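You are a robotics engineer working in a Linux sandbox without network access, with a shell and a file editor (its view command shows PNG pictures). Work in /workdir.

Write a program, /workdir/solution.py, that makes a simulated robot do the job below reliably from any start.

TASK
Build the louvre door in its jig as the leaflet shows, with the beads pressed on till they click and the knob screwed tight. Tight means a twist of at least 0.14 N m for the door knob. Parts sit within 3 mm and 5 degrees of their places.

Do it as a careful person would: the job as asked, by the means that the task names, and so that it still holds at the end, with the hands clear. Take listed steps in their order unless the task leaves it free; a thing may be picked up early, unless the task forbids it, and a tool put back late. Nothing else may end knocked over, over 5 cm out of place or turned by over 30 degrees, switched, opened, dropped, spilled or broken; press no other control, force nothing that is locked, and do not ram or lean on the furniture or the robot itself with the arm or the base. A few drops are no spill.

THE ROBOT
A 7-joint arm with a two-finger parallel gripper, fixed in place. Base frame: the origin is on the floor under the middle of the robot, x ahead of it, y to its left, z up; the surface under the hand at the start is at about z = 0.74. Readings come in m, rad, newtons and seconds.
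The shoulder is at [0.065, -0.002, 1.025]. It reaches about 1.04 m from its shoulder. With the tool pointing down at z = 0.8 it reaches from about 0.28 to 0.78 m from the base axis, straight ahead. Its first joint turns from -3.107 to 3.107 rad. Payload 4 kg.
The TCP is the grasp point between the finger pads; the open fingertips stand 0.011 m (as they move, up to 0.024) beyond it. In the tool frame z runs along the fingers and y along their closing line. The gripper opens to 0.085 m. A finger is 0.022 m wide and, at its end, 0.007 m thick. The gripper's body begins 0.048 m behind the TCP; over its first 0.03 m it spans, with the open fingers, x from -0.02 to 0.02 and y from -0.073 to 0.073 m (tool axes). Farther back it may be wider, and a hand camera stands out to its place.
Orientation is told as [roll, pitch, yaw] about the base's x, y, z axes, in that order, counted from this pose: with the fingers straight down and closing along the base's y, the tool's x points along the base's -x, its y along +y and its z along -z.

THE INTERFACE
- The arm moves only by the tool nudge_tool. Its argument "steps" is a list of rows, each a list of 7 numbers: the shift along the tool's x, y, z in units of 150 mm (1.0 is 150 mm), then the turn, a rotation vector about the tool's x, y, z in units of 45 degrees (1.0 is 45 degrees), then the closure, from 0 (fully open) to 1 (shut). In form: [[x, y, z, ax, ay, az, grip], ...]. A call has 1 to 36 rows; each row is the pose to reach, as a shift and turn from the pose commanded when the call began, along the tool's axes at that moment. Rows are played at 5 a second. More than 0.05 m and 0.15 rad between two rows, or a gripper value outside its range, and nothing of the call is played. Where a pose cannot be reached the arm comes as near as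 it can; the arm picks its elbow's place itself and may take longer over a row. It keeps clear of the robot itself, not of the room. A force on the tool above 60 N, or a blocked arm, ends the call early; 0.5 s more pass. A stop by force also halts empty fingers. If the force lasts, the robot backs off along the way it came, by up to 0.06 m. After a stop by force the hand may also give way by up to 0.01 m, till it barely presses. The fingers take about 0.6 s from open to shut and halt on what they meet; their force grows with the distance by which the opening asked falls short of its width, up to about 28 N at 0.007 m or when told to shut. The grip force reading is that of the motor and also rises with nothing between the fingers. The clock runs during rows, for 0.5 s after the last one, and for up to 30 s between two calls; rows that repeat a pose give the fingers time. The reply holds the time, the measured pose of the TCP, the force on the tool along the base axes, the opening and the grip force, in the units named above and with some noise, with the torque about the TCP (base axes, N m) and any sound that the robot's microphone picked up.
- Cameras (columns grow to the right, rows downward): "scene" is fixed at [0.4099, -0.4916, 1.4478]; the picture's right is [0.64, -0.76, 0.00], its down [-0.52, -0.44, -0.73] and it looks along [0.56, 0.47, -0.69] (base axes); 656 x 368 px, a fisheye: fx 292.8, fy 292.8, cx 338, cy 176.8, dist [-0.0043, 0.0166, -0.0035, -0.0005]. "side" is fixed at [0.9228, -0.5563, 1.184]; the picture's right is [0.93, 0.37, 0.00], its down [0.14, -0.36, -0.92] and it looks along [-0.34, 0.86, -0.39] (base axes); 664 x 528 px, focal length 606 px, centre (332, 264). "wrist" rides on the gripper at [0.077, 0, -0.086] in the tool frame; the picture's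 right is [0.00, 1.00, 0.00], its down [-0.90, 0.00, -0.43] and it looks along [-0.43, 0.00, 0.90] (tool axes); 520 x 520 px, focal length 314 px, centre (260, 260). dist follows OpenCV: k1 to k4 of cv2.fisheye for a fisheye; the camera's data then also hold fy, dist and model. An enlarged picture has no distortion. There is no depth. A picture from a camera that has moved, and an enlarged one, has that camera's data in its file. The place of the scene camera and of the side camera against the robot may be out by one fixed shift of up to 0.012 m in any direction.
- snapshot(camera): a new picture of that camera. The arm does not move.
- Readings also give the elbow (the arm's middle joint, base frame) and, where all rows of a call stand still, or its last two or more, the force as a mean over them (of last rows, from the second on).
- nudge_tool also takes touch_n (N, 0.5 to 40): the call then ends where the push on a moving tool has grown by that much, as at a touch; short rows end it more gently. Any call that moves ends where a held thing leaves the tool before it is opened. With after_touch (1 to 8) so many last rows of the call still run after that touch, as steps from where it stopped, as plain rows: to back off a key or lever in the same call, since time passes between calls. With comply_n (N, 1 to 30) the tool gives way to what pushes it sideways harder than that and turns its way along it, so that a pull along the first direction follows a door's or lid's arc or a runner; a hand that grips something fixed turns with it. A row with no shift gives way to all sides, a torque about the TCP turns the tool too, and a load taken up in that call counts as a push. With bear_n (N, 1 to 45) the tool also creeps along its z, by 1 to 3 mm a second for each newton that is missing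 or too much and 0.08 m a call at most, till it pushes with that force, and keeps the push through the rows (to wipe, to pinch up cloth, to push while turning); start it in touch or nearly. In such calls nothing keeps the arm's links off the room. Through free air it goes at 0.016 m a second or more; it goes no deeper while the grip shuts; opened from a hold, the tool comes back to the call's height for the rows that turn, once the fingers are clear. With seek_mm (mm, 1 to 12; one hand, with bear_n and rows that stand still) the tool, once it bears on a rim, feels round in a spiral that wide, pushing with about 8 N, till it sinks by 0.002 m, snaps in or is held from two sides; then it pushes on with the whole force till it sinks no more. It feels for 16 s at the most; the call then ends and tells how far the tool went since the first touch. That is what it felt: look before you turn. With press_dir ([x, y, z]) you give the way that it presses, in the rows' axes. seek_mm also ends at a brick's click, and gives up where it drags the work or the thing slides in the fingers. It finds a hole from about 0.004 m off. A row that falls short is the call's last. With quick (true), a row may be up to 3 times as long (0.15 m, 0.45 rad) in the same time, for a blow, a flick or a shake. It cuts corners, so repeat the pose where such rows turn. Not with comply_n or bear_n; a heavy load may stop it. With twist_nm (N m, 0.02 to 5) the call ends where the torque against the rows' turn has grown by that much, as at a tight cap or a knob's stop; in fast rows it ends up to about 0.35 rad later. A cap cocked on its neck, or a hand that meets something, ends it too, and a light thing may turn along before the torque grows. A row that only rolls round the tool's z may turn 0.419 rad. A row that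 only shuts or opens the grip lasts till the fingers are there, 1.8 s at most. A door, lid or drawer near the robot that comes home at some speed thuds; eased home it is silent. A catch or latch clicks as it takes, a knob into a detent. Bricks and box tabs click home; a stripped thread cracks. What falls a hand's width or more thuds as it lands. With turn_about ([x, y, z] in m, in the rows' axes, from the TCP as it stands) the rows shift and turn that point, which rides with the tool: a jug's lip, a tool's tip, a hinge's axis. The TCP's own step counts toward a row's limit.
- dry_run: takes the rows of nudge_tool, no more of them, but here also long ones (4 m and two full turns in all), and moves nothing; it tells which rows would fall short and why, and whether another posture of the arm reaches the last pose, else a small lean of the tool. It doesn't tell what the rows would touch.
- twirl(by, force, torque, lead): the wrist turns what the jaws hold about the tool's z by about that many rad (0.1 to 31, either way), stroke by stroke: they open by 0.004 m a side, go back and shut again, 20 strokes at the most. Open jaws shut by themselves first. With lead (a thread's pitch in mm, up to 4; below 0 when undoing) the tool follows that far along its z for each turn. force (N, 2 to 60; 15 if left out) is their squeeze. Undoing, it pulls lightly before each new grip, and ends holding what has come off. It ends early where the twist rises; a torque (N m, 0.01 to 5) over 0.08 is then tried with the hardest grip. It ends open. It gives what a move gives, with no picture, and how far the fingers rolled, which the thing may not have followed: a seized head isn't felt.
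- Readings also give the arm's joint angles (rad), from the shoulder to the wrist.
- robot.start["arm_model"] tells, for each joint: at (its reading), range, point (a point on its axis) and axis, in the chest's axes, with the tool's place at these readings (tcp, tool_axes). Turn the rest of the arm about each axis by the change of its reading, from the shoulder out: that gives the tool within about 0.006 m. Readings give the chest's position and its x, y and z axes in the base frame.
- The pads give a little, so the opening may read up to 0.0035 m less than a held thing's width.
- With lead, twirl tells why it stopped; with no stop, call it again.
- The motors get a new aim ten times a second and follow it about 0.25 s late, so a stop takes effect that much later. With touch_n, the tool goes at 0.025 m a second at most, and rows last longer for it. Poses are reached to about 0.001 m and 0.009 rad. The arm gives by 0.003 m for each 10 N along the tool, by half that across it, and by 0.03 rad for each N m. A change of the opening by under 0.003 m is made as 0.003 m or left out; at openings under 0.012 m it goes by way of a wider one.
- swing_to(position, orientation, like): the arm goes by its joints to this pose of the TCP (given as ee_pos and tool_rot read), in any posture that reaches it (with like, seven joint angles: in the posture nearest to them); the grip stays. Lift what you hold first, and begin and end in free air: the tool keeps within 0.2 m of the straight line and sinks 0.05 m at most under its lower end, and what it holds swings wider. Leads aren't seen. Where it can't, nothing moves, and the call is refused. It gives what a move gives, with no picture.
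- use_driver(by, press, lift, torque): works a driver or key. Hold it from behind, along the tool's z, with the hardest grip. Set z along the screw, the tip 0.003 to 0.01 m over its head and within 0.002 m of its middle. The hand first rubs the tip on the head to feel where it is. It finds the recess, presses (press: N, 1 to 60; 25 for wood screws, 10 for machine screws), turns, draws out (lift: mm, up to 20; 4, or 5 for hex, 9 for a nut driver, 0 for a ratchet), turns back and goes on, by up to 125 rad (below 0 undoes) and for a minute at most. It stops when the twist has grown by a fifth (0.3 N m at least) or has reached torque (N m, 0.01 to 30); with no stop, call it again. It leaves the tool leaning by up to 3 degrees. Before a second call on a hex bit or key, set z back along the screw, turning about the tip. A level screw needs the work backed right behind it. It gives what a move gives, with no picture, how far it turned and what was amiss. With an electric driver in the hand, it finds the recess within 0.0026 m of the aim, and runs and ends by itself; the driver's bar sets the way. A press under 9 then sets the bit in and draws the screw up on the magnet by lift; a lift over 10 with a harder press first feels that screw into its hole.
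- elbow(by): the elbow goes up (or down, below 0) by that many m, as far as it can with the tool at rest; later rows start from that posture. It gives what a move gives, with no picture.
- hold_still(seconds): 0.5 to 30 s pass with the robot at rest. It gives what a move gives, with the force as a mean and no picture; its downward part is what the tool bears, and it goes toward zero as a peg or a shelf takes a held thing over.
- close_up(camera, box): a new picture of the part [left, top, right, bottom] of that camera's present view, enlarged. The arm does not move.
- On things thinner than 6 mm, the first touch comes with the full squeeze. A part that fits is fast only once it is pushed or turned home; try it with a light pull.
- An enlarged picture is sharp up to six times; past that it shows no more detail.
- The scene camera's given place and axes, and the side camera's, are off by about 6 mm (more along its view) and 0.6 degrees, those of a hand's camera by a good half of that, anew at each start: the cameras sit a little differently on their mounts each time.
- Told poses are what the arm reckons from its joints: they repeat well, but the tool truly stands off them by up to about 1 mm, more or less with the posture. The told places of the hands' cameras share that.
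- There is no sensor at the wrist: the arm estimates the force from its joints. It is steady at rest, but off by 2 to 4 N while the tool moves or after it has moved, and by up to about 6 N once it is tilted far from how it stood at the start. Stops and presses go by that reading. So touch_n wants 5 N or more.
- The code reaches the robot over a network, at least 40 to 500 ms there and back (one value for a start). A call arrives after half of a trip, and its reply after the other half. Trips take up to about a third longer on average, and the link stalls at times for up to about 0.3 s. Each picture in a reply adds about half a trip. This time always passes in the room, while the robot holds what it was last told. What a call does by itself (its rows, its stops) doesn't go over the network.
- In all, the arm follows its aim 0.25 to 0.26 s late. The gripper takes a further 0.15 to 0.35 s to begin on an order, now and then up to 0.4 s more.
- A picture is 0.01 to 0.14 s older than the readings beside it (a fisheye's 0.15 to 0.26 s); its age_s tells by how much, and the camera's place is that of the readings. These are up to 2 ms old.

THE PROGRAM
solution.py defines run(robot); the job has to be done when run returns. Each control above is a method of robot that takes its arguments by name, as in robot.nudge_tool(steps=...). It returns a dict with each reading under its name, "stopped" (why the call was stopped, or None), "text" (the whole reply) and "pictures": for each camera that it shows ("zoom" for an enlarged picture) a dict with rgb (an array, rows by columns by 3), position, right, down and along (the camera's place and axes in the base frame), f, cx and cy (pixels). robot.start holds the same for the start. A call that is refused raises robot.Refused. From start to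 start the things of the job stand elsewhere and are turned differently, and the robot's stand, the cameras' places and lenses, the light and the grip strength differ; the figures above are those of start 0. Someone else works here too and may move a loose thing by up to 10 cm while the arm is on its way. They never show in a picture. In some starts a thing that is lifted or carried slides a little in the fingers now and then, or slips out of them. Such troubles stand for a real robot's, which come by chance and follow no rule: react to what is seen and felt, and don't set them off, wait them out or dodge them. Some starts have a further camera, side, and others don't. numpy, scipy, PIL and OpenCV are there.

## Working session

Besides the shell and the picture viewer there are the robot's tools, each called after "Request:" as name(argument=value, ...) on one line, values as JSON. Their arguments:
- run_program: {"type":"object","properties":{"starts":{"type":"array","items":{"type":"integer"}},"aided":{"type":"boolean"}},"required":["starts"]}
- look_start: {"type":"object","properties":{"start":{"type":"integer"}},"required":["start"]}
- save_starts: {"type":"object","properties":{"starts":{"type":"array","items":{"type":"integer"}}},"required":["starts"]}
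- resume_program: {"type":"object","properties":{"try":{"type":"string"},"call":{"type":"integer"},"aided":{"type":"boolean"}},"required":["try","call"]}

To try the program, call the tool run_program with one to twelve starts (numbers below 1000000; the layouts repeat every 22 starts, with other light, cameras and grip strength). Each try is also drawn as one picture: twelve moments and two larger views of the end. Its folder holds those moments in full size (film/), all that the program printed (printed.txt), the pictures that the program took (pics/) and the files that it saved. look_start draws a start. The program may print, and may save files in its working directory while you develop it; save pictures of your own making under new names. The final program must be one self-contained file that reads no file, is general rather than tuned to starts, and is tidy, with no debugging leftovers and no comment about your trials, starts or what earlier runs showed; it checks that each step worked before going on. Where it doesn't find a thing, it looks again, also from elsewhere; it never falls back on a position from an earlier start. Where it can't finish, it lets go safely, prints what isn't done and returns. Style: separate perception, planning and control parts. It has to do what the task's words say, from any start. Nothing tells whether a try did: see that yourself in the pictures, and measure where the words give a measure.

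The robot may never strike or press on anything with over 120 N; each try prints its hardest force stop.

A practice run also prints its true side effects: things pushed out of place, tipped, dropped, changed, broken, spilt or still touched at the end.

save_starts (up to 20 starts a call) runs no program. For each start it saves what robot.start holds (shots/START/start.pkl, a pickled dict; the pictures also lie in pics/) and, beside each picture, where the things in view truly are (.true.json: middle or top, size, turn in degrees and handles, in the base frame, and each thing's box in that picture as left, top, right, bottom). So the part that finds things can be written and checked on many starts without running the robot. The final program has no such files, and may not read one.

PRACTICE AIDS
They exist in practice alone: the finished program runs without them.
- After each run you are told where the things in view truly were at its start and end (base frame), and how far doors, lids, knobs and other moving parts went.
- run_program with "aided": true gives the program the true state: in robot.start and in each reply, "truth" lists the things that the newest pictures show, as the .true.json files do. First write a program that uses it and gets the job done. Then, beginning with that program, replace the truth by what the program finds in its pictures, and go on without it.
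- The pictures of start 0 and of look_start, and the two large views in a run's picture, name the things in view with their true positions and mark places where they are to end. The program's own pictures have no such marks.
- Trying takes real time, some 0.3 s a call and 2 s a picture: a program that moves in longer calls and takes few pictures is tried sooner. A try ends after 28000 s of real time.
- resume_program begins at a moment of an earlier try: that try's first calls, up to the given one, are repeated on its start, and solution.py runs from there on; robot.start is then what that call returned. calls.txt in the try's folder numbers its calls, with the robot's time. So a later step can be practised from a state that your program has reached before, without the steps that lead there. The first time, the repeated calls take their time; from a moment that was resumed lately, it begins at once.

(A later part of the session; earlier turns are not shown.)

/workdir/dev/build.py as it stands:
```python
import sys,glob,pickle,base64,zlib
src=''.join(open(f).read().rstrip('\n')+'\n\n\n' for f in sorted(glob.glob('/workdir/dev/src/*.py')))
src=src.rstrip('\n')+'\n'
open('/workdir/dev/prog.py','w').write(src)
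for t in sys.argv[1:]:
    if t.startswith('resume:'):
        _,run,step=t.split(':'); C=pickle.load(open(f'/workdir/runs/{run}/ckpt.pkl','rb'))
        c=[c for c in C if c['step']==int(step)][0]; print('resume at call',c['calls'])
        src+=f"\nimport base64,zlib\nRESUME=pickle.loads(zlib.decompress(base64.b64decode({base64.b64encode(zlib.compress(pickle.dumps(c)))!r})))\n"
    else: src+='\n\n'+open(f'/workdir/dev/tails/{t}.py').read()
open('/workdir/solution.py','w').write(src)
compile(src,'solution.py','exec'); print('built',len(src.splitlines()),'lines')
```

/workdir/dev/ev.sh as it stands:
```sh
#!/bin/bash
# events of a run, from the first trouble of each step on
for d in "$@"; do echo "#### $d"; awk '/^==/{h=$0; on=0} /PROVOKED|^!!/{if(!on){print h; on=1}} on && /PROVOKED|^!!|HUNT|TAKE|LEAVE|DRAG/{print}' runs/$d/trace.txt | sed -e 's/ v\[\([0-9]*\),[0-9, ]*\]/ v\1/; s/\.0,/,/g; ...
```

```bash
cd /workdir && python3 dev/build.py log trace t1 drop x6
```

```text
built 2291 lines
```

Request:
run_program(starts=[146,147,148,149,150,151,152,153,154,155,156,157], aided=true)

```text
start 146: the program ran to its end; ended at 1470 s after 567 calls; force stops 0; side effects: none; picture: runs/034_start146/film.png
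truly, at the start (base frame, m): knob stile middle [0.481, 0.206, 0.761], turned -1.0 degrees; plain stile middle [0.483, 0.275, 0.755], turned -2.0 degrees; door rail middle [0.786, -0.309, 0.755], turned -10.0 degrees; door rail middle [0.77, 0.446, 0.755], turned -79.0 degrees; walnut peg middle [0.587, 0.378, 0.767], turned 180.0 degrees; walnut peg middle [0.587, 0.342, 0.767], turned 180.0 degrees; walnut peg middle [0.623, 0.378, 0.767], turned 180.0 degrees; walnut peg middle [0.623, 0.342, 0.767], turned 180.0 degrees; louvre slat middle [0.39, -0.291, 0.77], turned -90.0 degrees; louvre slat middle [0.39, -0.317, 0.77], turned -90.0 degrees; louvre slat middle [0.39, -0.343, 0.77], turned -90.0 degrees; louvre slat middle [0.39, -0.369, 0.77], turned -90.0 degrees; louvre slat middle [0.39, -0.395, 0.77], turned -90.0 degrees; louvre slat middle [0.39, -0.421, 0.77], turned -90.0 degrees; louvre slat middle [0.39, -0.447, 0.77], turned -90.0 degrees; louvre slat middle [0.39, -0.473, 0.77], turned -90.0 degrees
truly, at the end (base frame, m): knob stile middle [0.397, -0.05, 0.773], turned -90.0 degrees; plain stile middle [0.573, -0.05, 0.767], turned -90.0 degrees; door rail middle [0.485, 0.097, 0.767], turned -90.0 degrees; door rail middle [0.485, -0.197, 0.767], turned -90.0 degrees; walnut peg middle [0.397, -0.197, 0.773], turned 90.0 degrees; walnut peg middle [0.397, 0.097, 0.773], turned 135.0 degrees; walnut peg middle [0.573, -0.197, 0.773], turned 135.0 degrees; walnut peg middle [0.573, 0.097, 0.773], turned 135.0 degrees; louvre slat middle [0.485, 0.057, 0.768], turned -90.0 degrees; louvre slat middle [0.485, 0.031, 0.768], turned -90.0 degrees; louvre slat middle [0.486, 0.005, 0.768], turned -90.0 degrees; louvre slat middle [0.486, -0.021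, 0.768], turned -90.0 degrees; louvre slat middle [0.485, -0.047, 0.768], turned -90.0 degrees; louvre slat middle [0.485, -0.073, 0.768], turned -90.0 degrees; louvre slat middle [0.485, -0.099, 0.768], turned -90.0 degrees; louvre slat middle [0.485, -0.125, 0.768], turned -90.0 degrees
The door is built.

start 147: the program ran to its end; ended at 2515 s after 890 calls; force stops 0; side effects: none; picture: runs/034_start147/film.png
truly, at the start (base frame, m): knob stile middle [0.467, 0.088, 0.761], turned -2.0 degrees; plain stile middle [0.604, 0.168, 0.755], turned -4.0 degrees; door rail middle [0.743, -0.522, 0.755], turned -141.0 degrees; door rail middle [0.4, 0.33, 0.755], turned 173.0 degrees; walnut peg middle [0.587, 0.278, 0.767], turned 180.0 degrees; walnut peg middle [0.587, 0.242, 0.767], turned 180.0 degrees; walnut peg middle [0.623, 0.278, 0.767], turned 180.0 degrees; walnut peg middle [0.623, 0.242, 0.767], turned 180.0 degrees; louvre slat middle [0.39, -0.391, 0.77], turned -90.0 degrees; louvre slat middle [0.39, -0.417, 0.77], turned -90.0 degrees; louvre slat middle [0.39, -0.443, 0.77], turned -90.0 degrees; louvre slat middle [0.39, -0.469, 0.77], turned -90.0 degrees; louvre slat middle [0.39, -0.495, 0.77], turned -90.0 degrees; louvre slat middle [0.39, -0.521, 0.77], turned -90.0 degrees; louvre slat middle [0.39, -0.547, 0.77], turned -90.0 degrees; louvre slat middle [0.39, -0.573, 0.77], turned -90.0 degrees
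truly, at the end (base frame, m): knob stile middle [0.397, -0.15, 0.773], turned -90.0 degrees; plain stile middle [0.573, -0.15, 0.767], turned -90.0 degrees; door rail middle [0.485, -0.297, 0.767], turned -90.0 degrees; door rail middle [0.485, -0.003, 0.767], turned 90.0 degrees; walnut peg middle [0.397, -0.297, 0.773], turned 15.0 degrees; walnut peg middle [0.397, -0.003, 0.773], turned 135.0 degrees; walnut peg middle [0.573, -0.297, 0.773], turned 91.0 degrees; walnut peg middle [0.573, -0.003, 0.773], turned 135.0 degrees; louvre slat middle [0.485, -0.251, 0.768], turned 90.0 degrees; louvre slat middle [0.486, -0.043, 0.768], turned -90.0 degrees; louvre slat middle [0.485, -0.069, 0.768], turned -90.0 degrees; louvre slat middle [0.485, -0.095, 0.768], turned -90.0 degrees; louvre slat middle [0.486, -0.121, 0.768], turned -90.0 degrees; louvre slat middle [0.485, -0.147, 0.768], turned -90.0 degrees; louvre slat middle [0.485, -0.225, 0.768], turned 90.0 degrees; louvre slat middle [0.485, -0.173, 0.768], turned -90.0 degrees
The door is built.

start 148: the program ran to its end; ended at 2901 s after 1072 calls; force stops 0; side effects: none; picture: runs/034_start148/film.png
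truly, at the start (base frame, m): knob stile middle [0.345, 0.391, 0.761], turned 45.0 degrees; plain stile middle [0.304, 0.475, 0.755], turned 46.0 degrees; door rail middle [0.989, 0.198, 0.755], turned 145.0 degrees; door rail middle [0.105, 0.522, 0.755], turned 82.0 degrees; walnut peg middle [0.289, 0.612, 0.767], turned -135.0 degrees; walnut peg middle [0.315, 0.586, 0.767], turned -135.0 degrees; walnut peg middle [0.315, 0.637, 0.767], turned -135.0 degrees; walnut peg middle [0.34, 0.612, 0.767], turned -135.0 degrees; louvre slat middle [0.623, -0.001, 0.77], turned -45.0 degrees; louvre slat middle [0.641, -0.019, 0.77], turned -45.0 degrees; louvre slat middle [0.66, -0.037, 0.77], turned -45.0 degrees; louvre slat middle [0.678, -0.056, 0.77], turned -45.0 degrees; louvre slat middle [0.697, -0.074, 0.77], turned -45.0 degrees; louvre slat middle [0.715, -0.092, 0.77], turned -45.0 degrees; louvre slat middle [0.733, -0.111, 0.77], turned -45.0 degrees; louvre slat middle [0.752, -0.129, 0.77], turned -45.0 degrees
truly, at the end (base frame, m): knob stile middle [0.457, 0.175, 0.773], turned -45.0 degrees; plain stile middle [0.582, 0.299, 0.767], turned -45.0 degrees; door rail middle [0.624, 0.133, 0.767], turned 135.0 degrees; door rail middle [0.415, 0.341, 0.767], turned -45.0 degrees; walnut peg middle [0.478, 0.403, 0.773], turned 180.0 degrees; walnut peg middle [0.353, 0.279, 0.773], turned -96.0 degrees; walnut peg middle [0.686, 0.195, 0.773], turned 135.0 degrees; walnut peg middle [0.561, 0.071, 0.773], turned 162.0 degrees; louvre slat middle [0.444, 0.312, 0.768], turned -45.0 degrees; louvre slat middle [0.462, 0.293, 0.768], turned -45.0 degrees; louvre slat middle [0.481, 0.275, 0.768], turned -45.0 degrees; louvre slat middle [0.499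, 0.257, 0.768], turned -45.0 degrees; louvre slat middle [0.518, 0.238, 0.768], turned -45.0 degrees; louvre slat middle [0.536, 0.22, 0.768], turned -45.0 degrees; louvre slat middle [0.555, 0.202, 0.768], turned -45.0 degrees; louvre slat middle [0.573, 0.183, 0.768], turned -45.0 degrees
The door is built.

start 149: the program ran to its end; ended at 668 s after 221 calls; force stops 0; side effects: none; picture: runs/034_start149/film.png
truly, at the start (base frame, m): knob stile middle [0.346, 0.496, 0.761], turned 42.0 degrees; plain stile middle [0.329, 0.596, 0.755], turned 46.0 degrees; door rail middle [0.915, 0.229, 0.755], turned 32.0 degrees; door rail middle [0.128, 0.608, 0.755], turned -104.0 degrees; walnut peg middle [0.289, 0.682, 0.767], turned -135.0 degrees; walnut peg middle [0.315, 0.657, 0.767], turned -135.0 degrees; walnut peg middle [0.315, 0.708, 0.767], turned -135.0 degrees; walnut peg middle [0.34, 0.682, 0.767], turned -135.0 degrees; louvre slat middle [0.623, 0.07, 0.77], turned -45.0 degrees; louvre slat middle [0.641, 0.052, 0.77], turned -45.0 degrees; louvre slat middle [0.66, 0.033, 0.77], turned -45.0 degrees; louvre slat middle [0.678, 0.015, 0.77], turned -45.0 degrees; louvre slat middle [0.697, -0.004, 0.77], turned -45.0 degrees; louvre slat middle [0.715, -0.022, 0.77], turned -45.0 degrees; louvre slat middle [0.733, -0.04, 0.77], turned -45.0 degrees; louvre slat middle [0.752, -0.059, 0.77], turned -45.0 degrees
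truly, at the end (base frame, m): knob stile middle [0.457, 0.245, 0.773], turned -45.0 degrees; plain stile middle [0.582, 0.37, 0.767], turned -45.0 degrees; door rail middle [0.934, 0.266, 0.755], turned -139.0 degrees; door rail middle [0.416, 0.412, 0.767], turned 135.0 degrees; walnut peg middle [0.289, 0.682, 0.767], turned -135.0 degrees; walnut peg middle [0.315, 0.657, 0.767], turned -135.0 degrees; walnut peg middle [0.315, 0.708, 0.767], turned -135.0 degrees; walnut peg middle [0.34, 0.682, 0.767], turned -135.0 degrees; louvre slat middle [0.623, 0.07, 0.77], turned -45.0 degrees; louvre slat middle [0.641, 0.052, 0.77], turned -45.0 degrees; louvre slat middle [0.66, 0.033, 0.77], turned -45.0 degrees; louvre slat middle [0.678, 0.015, 0.77], turned -45.0 degrees; louvre slat middle [0.697, -0.004, 0.77], turned -45.0 degrees; louvre slat middle [0.715, -0.022, 0.77], turned -45.0 degrees; louvre slat middle [0.733, -0.04, 0.77], turned -45.0 degrees; louvre slat middle [0.752, -0.059, 0.77], turned -45.0 degrees
Not done: right rail, peg 1, peg 2, peg 3, peg 4, slat 1, slat 2, slat 3, slat 4, slat 5, slat 6, slat 7, slat 8, slat 9, far bead, near bead, knob, tightening the knob

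start 150: the program ran to its end; ended at 1858 s after 671 calls; force stops 0; side effects: none; picture: runs/034_start150/film.png
truly, at the start (base frame, m): knob stile middle [0.332, 0.48, 0.761], turned 44.0 degrees; plain stile middle [0.281, 0.523, 0.755], turned 45.0 degrees; door rail middle [0.967, 0.168, 0.755], turned 39.0 degrees; door rail middle [0.192, 0.568, 0.755], turned -64.0 degrees; walnut peg middle [0.289, 0.682, 0.767], turned -135.0 degrees; walnut peg middle [0.315, 0.657, 0.767], turned -135.0 degrees; walnut peg middle [0.315, 0.708, 0.767], turned -135.0 degrees; walnut peg middle [0.34, 0.682, 0.767], turned -135.0 degrees; louvre slat middle [0.623, 0.07, 0.77], turned -45.0 degrees; louvre slat middle [0.641, 0.052, 0.77], turned -45.0 degrees; louvre slat middle [0.66, 0.033, 0.77], turned -45.0 degrees; louvre slat middle [0.678, 0.015, 0.77], turned -45.0 degrees; louvre slat middle [0.697, -0.004, 0.77], turned -45.0 degrees; louvre slat middle [0.715, -0.022, 0.77], turned -45.0 degrees; louvre slat middle [0.733, -0.04, 0.77], turned -45.0 degrees; louvre slat middle [0.752, -0.059, 0.77], turned -45.0 degrees
truly, at the end (base frame, m): knob stile middle [0.457, 0.245, 0.773], turned -45.0 degrees; plain stile middle [0.582, 0.37, 0.767], turned -45.0 degrees; door rail middle [0.624, 0.203, 0.767], turned 135.0 degrees; door rail middle [0.415, 0.412, 0.767], turned -45.0 degrees; walnut peg middle [0.478, 0.474, 0.773], turned 180.0 degrees; walnut peg middle [0.354, 0.349, 0.773], turned 180.0 degrees; walnut peg middle [0.686, 0.266, 0.773], turned 180.0 degrees; walnut peg middle [0.561, 0.141, 0.773], turned 132.0 degrees; louvre slat middle [0.444, 0.383, 0.768], turned -45.0 degrees; louvre slat middle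 [0.463, 0.365, 0.768], turned -45.0 degrees; louvre slat middle [0.591, 0.236, 0.768], turned 135.0 degrees; louvre slat middle [0.481, 0.346, 0.768], turned -45.0 degrees; louvre slat middle [0.499, 0.328, 0.768], turned -45.0 degrees; louvre slat middle [0.518, 0.309, 0.768], turned -45.0 degrees; louvre slat middle [0.573, 0.254, 0.768], turned 135.0 degrees; louvre slat middle [0.536, 0.291, 0.768], turned -45.0 degrees
The door is built.

start 151: the program ran to its end; ended at 1661 s after 616 calls; force stops 0; side effects: none; picture: runs/034_start151/film.png
truly, at the start (base frame, m): knob stile middle [0.516, 0.365, 0.761], turned 16.0 degrees; plain stile middle [0.58, 0.154, 0.755], turned 10.0 degrees; door rail middle [0.678, -0.495, 0.755], turned 154.0 degrees; door rail middle [0.43, 0.252, 0.755], turned -90.0 degrees; walnut peg middle [0.587, 0.278, 0.767], turned 180.0 degrees; walnut peg middle [0.587, 0.242, 0.767], turned 180.0 degrees; walnut peg middle [0.623, 0.278, 0.767], turned 180.0 degrees; walnut peg middle [0.623, 0.242, 0.767], turned 180.0 degrees; louvre slat middle [0.39, -0.391, 0.77], turned -90.0 degrees; louvre slat middle [0.39, -0.417, 0.77], turned -90.0 degrees; louvre slat middle [0.39, -0.443, 0.77], turned -90.0 degrees; louvre slat middle [0.39, -0.469, 0.77], turned -90.0 degrees; louvre slat middle [0.39, -0.495, 0.77], turned -90.0 degrees; louvre slat middle [0.39, -0.521, 0.77], turned -90.0 degrees; louvre slat middle [0.39, -0.547, 0.77], turned -90.0 degrees; louvre slat middle [0.39, -0.573, 0.77], turned -90.0 degrees
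truly, at the end (base frame, m): knob stile middle [0.397, -0.15, 0.773], turned -90.0 degrees; plain stile middle [0.573, -0.15, 0.767], turned -90.0 degrees; door rail middle [0.485, -0.297, 0.767], turned 90.0 degrees; door rail middle [0.484, -0.003, 0.767], turned -90.0 degrees; walnut peg middle [0.397, -0.297, 0.773], turned 76.0 degrees; walnut peg middle [0.397, -0.003, 0.773], turned 135.0 degrees; walnut peg middle [0.573, -0.297, 0.773], turned 90.0 degrees; walnut peg middle [0.573, -0.003, 0.773], turned 135.0 degrees; louvre slat middle [0.485, -0.043, 0.768], turned -90.0 degrees; louvre slat middle [0.485, -0.069, 0.768], turned -90.0 degrees; louvre slat middle [0.485, -0.095, 0.768], turned -90.0 degrees; louvre slat middle [0.485, -0.121, 0.768], turned -90.0 degrees; louvre slat middle [0.485, -0.147, 0.768], turned -90.0 degrees; louvre slat middle [0.485, -0.173, 0.768], turned -90.0 degrees; louvre slat middle [0.485, -0.199, 0.768], turned -90.0 degrees; louvre slat middle [0.484, -0.225, 0.768], turned -90.0 degrees
The door is built.

start 152: the program ran to its end; ended at 2452 s after 906 calls; force stops 0; side effects: none; picture: runs/034_start152/film.png
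truly, at the start (base frame, m): knob stile middle [0.491, 0.047, 0.761], turned 3.0 degrees; plain stile middle [0.478, 0.127, 0.755], turned 0.0 degrees; door rail middle [0.708, -0.521, 0.755], turned -49.0 degrees; door rail middle [0.504, 0.3, 0.755], turned 99.0 degrees; walnut peg middle [0.587, 0.228, 0.767], turned 180.0 degrees; walnut peg middle [0.587, 0.192, 0.767], turned 180.0 degrees; walnut peg middle [0.623, 0.228, 0.767], turned 180.0 degrees; walnut peg middle [0.623, 0.192, 0.767], turned 180.0 degrees; louvre slat middle [0.39, -0.441, 0.77], turned -90.0 degrees; louvre slat middle [0.39, -0.467, 0.77], turned -90.0 degrees; louvre slat middle [0.39, -0.493, 0.77], turned -90.0 degrees; louvre slat middle [0.39, -0.519, 0.77], turned -90.0 degrees; louvre slat middle [0.39, -0.545, 0.77], turned -90.0 degrees; louvre slat middle [0.39, -0.571, 0.77], turned -90.0 degrees; louvre slat middle [0.39, -0.597, 0.77], turned -90.0 degrees; louvre slat middle [0.39, -0.623, 0.77], turned -90.0 degrees
truly, at the end (base frame, m): knob stile middle [0.397, -0.2, 0.773], turned -90.0 degrees; plain stile middle [0.573, -0.2, 0.767], turned -90.0 degrees; door rail middle [0.484, -0.347, 0.767], turned -90.0 degrees; door rail middle [0.485, -0.053, 0.767], turned 90.0 degrees; walnut peg middle [0.573, -0.053, 0.773], turned 45.0 degrees; walnut peg middle [0.397, -0.053, 0.773], turned -173.0 degrees; walnut peg middle [0.573, -0.347, 0.773], turned 135.0 degrees; walnut peg middle [0.397, -0.347, 0.773], turned 135.0 degrees; louvre slat middle [0.485, -0.094, 0.768], turned -90.0 degrees; louvre slat middle [0.485, -0.12, 0.768], turned -90.0 degrees; louvre slat middle [0.484, -0.146, 0.768], turned -90.0 degrees; louvre slat middle [0.485, -0.172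, 0.768], turned -90.0 degrees; louvre slat middle [0.485, -0.302, 0.768], turned 90.0 degrees; louvre slat middle [0.485, -0.25, 0.768], turned -90.0 degrees; louvre slat middle [0.485, -0.276, 0.768], turned -90.0 degrees; louvre slat middle [0.485, -0.198, 0.768], turned -90.0 degrees
The door is built.

start 153: the program ran to its end; ended at 2444 s after 948 calls; force stops 1, the hardest at 60 N; side effects: none; picture: runs/034_start153/film.png
truly, at the start (base frame, m): knob stile middle [0.491, 0.089, 0.761], turned 0.0 degrees; plain stile middle [0.52, 0.171, 0.755], turned -4.0 degrees; door rail middle [0.641, -0.479, 0.755], turned 178.0 degrees; door rail middle [0.428, 0.322, 0.755], turned 104.0 degrees; walnut peg middle [0.587, 0.278, 0.767], turned 180.0 degrees; walnut peg middle [0.587, 0.242, 0.767], turned 180.0 degrees; walnut peg middle [0.623, 0.278, 0.767], turned 180.0 degrees; walnut peg middle [0.623, 0.242, 0.767], turned 180.0 degrees; louvre slat middle [0.39, -0.391, 0.77], turned -90.0 degrees; louvre slat middle [0.39, -0.417, 0.77], turned -90.0 degrees; louvre slat middle [0.39, -0.443, 0.77], turned -90.0 degrees; louvre slat middle [0.39, -0.469, 0.77], turned -90.0 degrees; louvre slat middle [0.39, -0.495, 0.77], turned -90.0 degrees; louvre slat middle [0.39, -0.521, 0.77], turned -90.0 degrees; louvre slat middle [0.39, -0.547, 0.77], turned -90.0 degrees; louvre slat middle [0.39, -0.573, 0.77], turned -90.0 degrees
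truly, at the end (base frame, m): knob stile middle [0.397, -0.15, 0.773], turned -90.0 degrees; plain stile middle [0.573, -0.15, 0.767], turned -90.0 degrees; door rail middle [0.485, -0.297, 0.767], turned -90.0 degrees; door rail middle [0.485, -0.003, 0.767], turned 90.0 degrees; walnut peg middle [0.397, -0.297, 0.773], turned 83.0 degrees; walnut peg middle [0.397, -0.002, 0.773], turned 166.0 degrees; walnut peg middle [0.573, -0.297, 0.773], turned 88.0 degrees; walnut peg middle [0.573, -0.002, 0.773], turned 135.0 degrees; louvre slat middle [0.485, -0.043, 0.768], turned -90.0 degrees; louvre slat middle [0.486, -0.069, 0.768], turned -90.0 degrees; louvre slat middle [0.485, -0.251, 0.768], turned -90.0 degrees; louvre slat middle [0.484, -0.095, 0.768], turned -90.0 degrees; louvre slat middle [0.485, -0.121, 0.768], turned -90.0 degrees; louvre slat middle [0.485, -0.147, 0.768], turned -90.0 degrees; louvre slat middle [0.485, -0.173, 0.768], turned -90.0 degrees; louvre slat middle [0.485, -0.199, 0.768], turned -90.0 degrees
The door is built.

start 154: the program ran to its end; ended at 2410 s after 869 calls; force stops 0; side effects: none; picture: runs/034_start154/film.png
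truly, at the start (base frame, m): knob stile middle [0.353, 0.497, 0.761], turned 46.0 degrees; plain stile middle [0.311, 0.555, 0.755], turned 42.0 degrees; door rail middle [0.985, 0.164, 0.755], turned 101.0 degrees; door rail middle [0.16, 0.702, 0.755], turned -37.0 degrees; walnut peg middle [0.289, 0.682, 0.767], turned -135.0 degrees; walnut peg middle [0.315, 0.657, 0.767], turned -135.0 degrees; walnut peg middle [0.315, 0.708, 0.767], turned -135.0 degrees; walnut peg middle [0.34, 0.682, 0.767], turned -135.0 degrees; louvre slat middle [0.623, 0.07, 0.77], turned -45.0 degrees; louvre slat middle [0.641, 0.052, 0.77], turned -45.0 degrees; louvre slat middle [0.66, 0.033, 0.77], turned -45.0 degrees; louvre slat middle [0.678, 0.015, 0.77], turned -45.0 degrees; louvre slat middle [0.697, -0.003, 0.77], turned -45.0 degrees; louvre slat middle [0.715, -0.022, 0.77], turned -45.0 degrees; louvre slat middle [0.733, -0.04, 0.77], turned -45.0 degrees; louvre slat middle [0.752, -0.059, 0.77], turned -45.0 degrees
truly, at the end (base frame, m): knob stile middle [0.457, 0.245, 0.773], turned -45.0 degrees; plain stile middle [0.582, 0.37, 0.767], turned -45.0 degrees; door rail middle [0.624, 0.203, 0.767], turned 135.0 degrees; door rail middle [0.415, 0.412, 0.767], turned -45.0 degrees; walnut peg middle [0.478, 0.474, 0.773], turned 180.0 degrees; walnut peg middle [0.353, 0.349, 0.773], turned 180.0 degrees; walnut peg middle [0.686, 0.266, 0.773], turned 180.0 degrees; walnut peg middle [0.561, 0.141, 0.773], turned 135.0 degrees; louvre slat middle [0.592, 0.236, 0.768], turned -45.0 degrees; louvre slat middle [0.573, 0.254, 0.768], turned 135.0 degrees; louvre slat middle [0.444, 0.383, 0.768], turned -45.0 degrees; louvre slat middle [0.555, 0.273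, 0.768], turned 135.0 degrees; louvre slat middle [0.463, 0.365, 0.768], turned -45.0 degrees; louvre slat middle [0.481, 0.346, 0.768], turned -45.0 degrees; louvre slat middle [0.499, 0.328, 0.768], turned -45.0 degrees; louvre slat middle [0.518, 0.31, 0.768], turned -45.0 degrees
The door is built.

start 155: the program ran to its end; ended at 1402 s after 512 calls; force stops 0; side effects: none; picture: runs/034_start155/film.png
truly, at the start (base frame, m): knob stile middle [0.487, 0.099, 0.761], turned -4.0 degrees; plain stile middle [0.508, 0.179, 0.755], turned -2.0 degrees; door rail middle [0.664, -0.518, 0.755], turned -173.0 degrees; door rail middle [0.521, 0.35, 0.755], turned -84.0 degrees; walnut peg middle [0.587, 0.278, 0.767], turned 180.0 degrees; walnut peg middle [0.587, 0.242, 0.767], turned 180.0 degrees; walnut peg middle [0.623, 0.278, 0.767], turned 180.0 degrees; walnut peg middle [0.623, 0.242, 0.767], turned 180.0 degrees; louvre slat middle [0.39, -0.391, 0.77], turned -90.0 degrees; louvre slat middle [0.39, -0.417, 0.77], turned -90.0 degrees; louvre slat middle [0.39, -0.443, 0.77], turned -90.0 degrees; louvre slat middle [0.39, -0.469, 0.77], turned -90.0 degrees; louvre slat middle [0.39, -0.495, 0.77], turned -90.0 degrees; louvre slat middle [0.39, -0.521, 0.77], turned -90.0 degrees; louvre slat middle [0.39, -0.547, 0.77], turned -90.0 degrees; louvre slat middle [0.39, -0.573, 0.77], turned -90.0 degrees
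truly, at the end (base frame, m): knob stile middle [0.397, -0.15, 0.773], turned -90.0 degrees; plain stile middle [0.573, -0.15, 0.767], turned -90.0 degrees; door rail middle [0.485, -0.298, 0.767], turned -90.0 degrees; door rail middle [0.485, -0.003, 0.767], turned -90.0 degrees; walnut peg middle [0.396, -0.297, 0.773], turned 75.0 degrees; walnut peg middle [0.397, -0.003, 0.773], turned 135.0 degrees; walnut peg middle [0.573, -0.297, 0.773], turned 162.0 degrees; walnut peg middle [0.573, -0.003, 0.773], turned 135.0 degrees; louvre slat middle [0.485, -0.044, 0.768], turned -90.0 degrees; louvre slat middle [0.472, -0.281, 0.785], turned -71.0 degrees; louvre slat middle [0.39, -0.443, 0.77], turned -90.0 degrees; louvre slat middle [0.39, -0.469, 0.77], turned -90.0 degrees; louvre slat middle [0.39, -0.495, 0.77], turned -90.0 degrees; louvre slat middle [0.39, -0.521, 0.77], turned -90.0 degrees; louvre slat middle [0.39, -0.547, 0.77], turned -90.0 degrees; louvre slat middle [0.39, -0.573, 0.77], turned -90.0 degrees
Not done: slat 2, slat 3, slat 4, slat 5, slat 6, slat 7, slat 8, slat 9, far bead, near bead, knob, tightening the knob

start 156: the program ran to its end; ended at 2284 s after 889 calls; force stops 0; side effects: none; picture: runs/034_start156/film.png
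truly, at the start (base frame, m): knob stile middle [0.306, 0.456, 0.761], turned 45.0 degrees; plain stile middle [0.252, 0.5, 0.755], turned 45.0 degrees; door rail middle [0.951, 0.197, 0.755], turned -106.0 degrees; door rail middle [0.136, 0.599, 0.755], turned 28.0 degrees; walnut peg middle [0.254, 0.647, 0.767], turned -135.0 degrees; walnut peg middle [0.279, 0.622, 0.767], turned -135.0 degrees; walnut peg middle [0.279, 0.673, 0.767], turned -135.0 degrees; walnut peg middle [0.305, 0.647, 0.767], turned -135.0 degrees; louvre slat middle [0.588, 0.035, 0.77], turned -45.0 degrees; louvre slat middle [0.606, 0.016, 0.77], turned -45.0 degrees; louvre slat middle [0.624, -0.002, 0.77], turned -45.0 degrees; louvre slat middle [0.643, -0.02, 0.77], turned -45.0 degrees; louvre slat middle [0.661, -0.039, 0.77], turned -45.0 degrees; louvre slat middle [0.68, -0.057, 0.77], turned -45.0 degrees; louvre slat middle [0.698, -0.076, 0.77], turned -45.0 degrees; louvre slat middle [0.716, -0.094, 0.77], turned -45.0 degrees
truly, at the end (base frame, m): knob stile middle [0.422, 0.21, 0.773], turned -45.0 degrees; plain stile middle [0.547, 0.335, 0.767], turned -45.0 degrees; door rail middle [0.588, 0.168, 0.767], turned -45.0 degrees; door rail middle [0.38, 0.376, 0.767], turned -45.0 degrees; walnut peg middle [0.443, 0.439, 0.773], turned -180.0 degrees; walnut peg middle [0.318, 0.314, 0.773], turned 141.0 degrees; walnut peg middle [0.65, 0.231, 0.773], turned 139.0 degrees; walnut peg middle [0.526, 0.106, 0.773], turned 161.0 degrees; louvre slat middle [0.409, 0.348, 0.768], turned -45.0 degrees; louvre slat middle [0.556, 0.201, 0.768], turned 135.0 degrees; louvre slat middle [0.428, 0.33, 0.768], turned -45.0 degrees; louvre slat middle [0.446,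 0.311, 0.768], turned -45.0 degrees; louvre slat middle [0.465, 0.293, 0.768], turned -45.0 degrees; louvre slat middle [0.482, 0.274, 0.768], turned -45.0 degrees; louvre slat middle [0.501, 0.255, 0.768], turned -45.0 degrees; louvre slat middle [0.519, 0.237, 0.768], turned -45.0 degrees
The door is built.

start 157: the program ran to its end; ended at 711 s after 286 calls; force stops 0; side effects: none; picture: runs/034_start157/film.png
truly, at the start (base frame, m): knob stile middle [0.527, 0.098, 0.761], turned -4.0 degrees; plain stile middle [0.532, 0.179, 0.755], turned -1.0 degrees; door rail middle [0.74, -0.48, 0.755], turned 172.0 degrees; door rail middle [0.43, 0.336, 0.755], turned 47.0 degrees; walnut peg middle [0.587, 0.278, 0.767], turned 180.0 degrees; walnut peg middle [0.587, 0.242, 0.767], turned 180.0 degrees; walnut peg middle [0.623, 0.278, 0.767], turned 180.0 degrees; walnut peg middle [0.623, 0.242, 0.767], turned 180.0 degrees; louvre slat middle [0.39, -0.391, 0.77], turned -90.0 degrees; louvre slat middle [0.39, -0.417, 0.77], turned -90.0 degrees; louvre slat middle [0.39, -0.443, 0.77], turned -90.0 degrees; louvre slat middle [0.39, -0.469, 0.77], turned -90.0 degrees; louvre slat middle [0.39, -0.495, 0.77], turned -90.0 degrees; louvre slat middle [0.39, -0.521, 0.77], turned -90.0 degrees; louvre slat middle [0.39, -0.547, 0.77], turned -90.0 degrees; louvre slat middle [0.39, -0.573, 0.77], turned -90.0 degrees
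truly, at the end (base frame, m): knob stile middle [0.397, -0.15, 0.773], turned -90.0 degrees; plain stile middle [0.573, -0.15, 0.767], turned -90.0 degrees; door rail middle [0.485, -0.297, 0.767], turned -90.0 degrees; door rail middle [0.486, -0.003, 0.767], turned 90.0 degrees; walnut peg middle [0.588, 0.316, 0.744], turned 179.0 degrees; walnut peg middle [0.397, -0.003, 0.773], turned 135.0 degrees; walnut peg middle [0.623, 0.278, 0.767], turned 173.0 degrees; walnut peg middle [0.573, -0.003, 0.773], turned 135.0 degrees; louvre slat middle [0.39, -0.391, 0.77], turned -90.0 degrees; louvre slat middle [0.39, -0.417, 0.77], turned -90.0 degrees; louvre slat middle [0.39, -0.443, 0.77], turned -90.0 degrees; louvre slat middle [0.39, -0.469, 0.77], turned -90.0 degrees; louvre slat middle [0.39, -0.495, 0.77], turned -90.0 degrees; louvre slat middle [0.39, -0.521, 0.77], turned -90.0 degrees; louvre slat middle [0.39, -0.547, 0.77], turned -90.0 degrees; louvre slat middle [0.39, -0.573, 0.77], turned -90.0 degrees
Not done: peg 3, peg 4, slat 1, slat 2, slat 3, slat 4, slat 5, slat 6, slat 7, slat 8, slat 9, far bead, near bead, knob, tightening the knob
```

```bash
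cd /workdir && grep -c PROVOKED runs/034_*/trace.txt | tr '\n' ' ' | sed 's/runs\/034_start//g; s/\/trace.txt//g'; echo; for r in 149 155 157; do dev/ev.sh 034_start$r; done; grep -n "60 N\|force" runs/034_start153/trace.txt | cut -c1-250 | grep -v twirl | head
```

```text
146:2 147:6 148:10 149:2 150:4 151:3 152:5 153:7 154:5 155:2 156:7 157:1 
#### 034_start149
== 0 first stile
 PROVOKED knob stile at [-189. 1. 31.]
!! first stile: the knob stile SLIP
 HUNT0 knob stile v23 m=1.46 sc=0.33 at=[-250.6 10.7 3.8] up=[-0. -0.01 1. ] yaw=83
 HUNT1 plain stile v23 m=1.22 sc=0.34 at=[-250.5 10.4 4. ] up=[-0. 0. 1.] yaw=-97
 TAKE knob stile at=[-250.6 10.7 3.8] up=[-0. -0.01 1. ] yaw=83 (0, 14, 20, 0, 0, 0, 0) w=44.0
== 3 right rail
 PROVOKED rail at [231. 41. 79.]
!! right rail: the rail SLIP
 HUNT2 rail v44 m=1.31 sc=0.35 at=[322.5 264.4 3.2] up=[0. -0. -1.] yaw=176
!! right rail: no way to take the rail
 HUNT3 rail v52 m=0.96 sc=0.33 at=[373.9 259.9 4.1] up=[-0. 0.01 -1. ] yaw=176
 HUNT4 rail v56 m=1.38 sc=0.42 at=[322.2 264.5 3.1] up=[0. -0.01 -1. ] yaw=176
!! right rail: no way to take the rail
 HUNT5 rail v64 m=1.39 sc=0.40 at=[322.5 264.1 3.2] up=[-0. 0. -1.] yaw=-4
!! right rail: no way to take the rail
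 HUNT6 rail v72 m=1.32 sc=0.35 at=[322.7 264.4 2.8] up=[-0. 0. -1.] yaw=-4
!! right rail: no way to take the rail
== 21 clearing off
!! Not done: right rail, peg 1, peg 2, peg 3, peg 4, slat 1, slat 2, slat 3, slat 4, slat 5, slat 6, slat 7, slat 8, slat 9, far b
#### 034_start155
== 0 first stile
!! first stile: the knob stile SLIP
 HUNT0 knob stile v25 m=1.48 sc=0.35 at=[-249.3 2.5 4. ] up=[-0. -0.02 1. ] yaw=86
 HUNT1 plain stile v25 m=1.23 sc=0.35 at=[-249.2 2.2 4.1] up=[-0. -0. 1.] yaw=-94
 TAKE knob stile at=[-249.3 2.5 4. ] up=[-0. -0.02 1. ] yaw=86 (0, 14, 20, 0, 0, 0, 0) w=44.0
== 3 right rail
!! right rail: the rail SLIP
 HUNT2 rail v46 m=1.58 sc=0.42 at=[276.8 118.9 5.3] up=[-0.04 0.01 1. ] yaw=23
 TAKE rail at=[276.8 118.9 5.3] up=[-0.04 0.01 1. ] yaw=23 (0, 23, 20, 0, 0, 0, 0) w=42.0
== 7 peg 4
 PROVOKED peg at [-330. -46. 44.]
!! peg 4: the peg SLIP
 HUNT3 peg v71 m=1.26 sc=0.42 at=[-378.8 70.5 -8.3] up=[1. -0. 0.01] yaw=140
 TAKE peg at=[-378.8 70.5 -8.3] up=[1. -0. 0.01] yaw=140 (-12, 1.8, 14, 180, 20, 0, 12) w=8.0
 LEAVE at=[-524.1 18.2 9.1] up=[0. 0. 1.] yaw=47
 HUNT4 peg v81 m=1.43 sc=0.53 at=[-524.6 17.4 8.2] up=[0.01 -0. -1. ] yaw=-94
 TAKE peg at=[-524.6 17.4 8.2] up=[0.01 -0. -1. ] yaw=-94 (0, 30, 14, 225, 0, 0, 0) w=8.0
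== 9 slat 2
 PROVOKED slat at [146. 0. 49.]
!! slat 2: the slat SLIP
 HUNT5 slat v97 m=0.99 sc=0.21 at=[209.5 -42. -10.2] up=[-0.01 0.99 -0.13] yaw=-90
 HUNT6 slat v101 m=0.86 sc=0.20 at=[316.2 44.3 6.5] up=[0.01 0.98 -0.18] yaw=8
 HUNT7 slat v105 m=1.17 sc=0.32 at=[209.3 -42. -9.9] up=[-0.01 0.99 -0.1 ] yaw=-90
 HUNT8 slat v109 m=0.82 sc=0.15 at=[375.5 78.7 0.3] up=[0.01 0.84 -0.53] yaw=8
 DRAG slat [209. -42. 17.] -> [209. -142. 17.]
 HUNT9 slat v117 m=1.19 sc=0.30 at=[210.1 -130.6 -9.2] up=[-0. 1. -0.01] yaw=89
 HUNT10 slat v121 m=1.12 sc=0.18 at=[209.7 -130. -8.7] up=[-0.02 1. -0.06] yaw=90
 HUNT11 slat v125 m=1.17 sc=0.30 at=[210.1 -130.4 -9. ] up=[-0.01 1. 0. ] yaw=89
 HUNT12 slat v129 m=0.97 sc=0.17 at=[209.9 -131.1 -7.9] up=[0.02 1. 0.06] yaw=89
 TAKE slat at=[210.1 -130.6 -9.2] up=[-0. 1. -0.01] yaw=89 (-40, 1.8, 14, 0, 0, 0, 0) w=30.0
!! slat 2: the slat does not go home
 HUNT13 slat v139 m=1.29 sc=0.33 at=[110.7 0.8 28.7] up=[0.17 0.72 0.67] yaw=82
 TAKE slat at=[110.7 0.8 28.7] up=[0.17 0.72 0.67] yaw=82 (20, 0.7, 14, 0, 0, 0, 0) w=30.0
!! slat 2: the slat does not sit as it should in the fingers
 LEAVE at=[110.3 -0.2 28.9] up=[0.17 0.72 0.67] yaw=82
!! slat 2: the place to go to is taken
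!! slat 2: the slat does not sit as it should in the fingers
== 21 clearing off
!! clearing off: the place to go to is taken
!! Not done: slat 2, slat 3, slat 4, slat 5, slat 6, slat 7, slat 8, slat 9, far bead, near bead, knob, tightening the knob
#### 034_start157
== 6 peg 3
 PROVOKED peg at [-272. 125. 44.]
!! peg 3: the peg SLIP
 HUNT0 peg v51 m=1.32 sc=0.42 at=[-466.2 103.1 -7.8] up=[1. -0. 0.] yaw=179
 TAKE peg at=[-466.2 103.1 -7.8] up=[1. -0. 0.] yaw=179 (12, 0.7, 14, 180, 40, 0, 0) w=8.0
!! peg 3: something is in the way at the peg
 HUNT1 peg v61 m=1.39 sc=0.46 at=[-466.1 103. -8.1] up=[1. -0. 0.03] yaw=-1
 TAKE peg at=[-466.1 103. -8.1] up=[1. -0. 0.03] yaw=-1 (0, 0.7, 14, 180, 30, 0, 0) w=8.0
!! peg 3: something is in the way at the peg
 HUNT2 peg v71 m=1.38 sc=0.44 at=[-465.9 103. -8.1] up=[1. 0. 0.01] yaw=179
 TAKE peg at=[-465.9 103. -8.1] up=[1. 0. 0.01] yaw=179 (12, 1.8, 14, 180, 40, 0, 0) w=8.0
!! peg 3: something is in the way at the peg
 HUNT3 peg v81 m=1.29 sc=0.41 at=[-466.2 103.2 -8.3] up=[1. -0. -0.01] yaw=-1
 TAKE peg at=[-466.2 103.2 -8.3] up=[1. -0. -0.01] yaw=-1 (12, 1.8, 14, 180, 40, 0, 0) w=8.0
!! peg 3: something is in the way at the peg
== 21 clearing off
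!! Not done: peg 3, peg 4, slat 1, slat 2, slat 3, slat 4, slat 5, slat 6, slat 7, slat 8, slat 9, far bead, near bead, knob, tigh
517:  #393 nudge n=4  F=[-3.2 -1.9  7.6] gap=0.0 stopped in row 1: the force on the tool passed its limit at 60 N (the readings are from after the stop); the commanded pose is now the measured one stops so far: 1, the hardest at 60 N | err=[ 3.5  1.7
518:  #394 nudge n=4  F=[-1.3  0.4  0.5] gap=44.5  stops so far: 1, the hardest at 60 N | err=[0.5 0.3 0.2 0.3 0.2 0.1]
519:  #395 nudge n=6  F=[-1.4  0.4  0.5] gap=44.5  stops so far: 1, the hardest at 60 N | err=[-0.2  0.2  0.4  0.2  0.1 -0.1]
521:  #396 nudge n=4  F=[-1.4  0.5  0.3] gap=54.3  stops so far: 1, the hardest at 60 N | err=[-0.1  0.3  0.2  0.1  0.1 -0.1]
522:  #397 nudge n=5  F=[-1.3  1.   1.1] gap=54.3  stops so far: 1, the hardest at 60 N | err=[ 0.   0.4 -0.2  0.1  0.1 -0.1]
523:  #398 nudge n=4  F=[-1.4  0.8  1.2] gap=0.0  stops so far: 1, the hardest at 60 N | err=[-0.1  0.4 -0.   0.1  0.1 -0.1]
524:  #399 nudge n=17  F=[ 0.  -0.2  0.2] gap=0.0  stops so far: 1, the hardest at 60 N | err=[-1.  -0.5 -0.  -0.6  0.1  0.4]
525:  #400 nudge n=3  F=[-0.1  0.2  0.8] gap=0.0  stops so far: 1, the hardest at 60 N | err=[ 0.2  0.3  0.4  0.1  0.2 -0.3]
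527:  #402 nudge n=18  F=[-0.6 -0.1  1.9] gap=0.0  stops so far: 1, the hardest at 60 N | err=[ 0.1  0.3  0.7  0.1 -0.4 -0. ]
529:  #404 nudge n=9  F=[-1.2  0.3  1. ] gap=0.0  stops so far: 1, the hardest at 60 N | err=[-0.6 -0.6 -0.7  0.2 -0.3  0. ]
```

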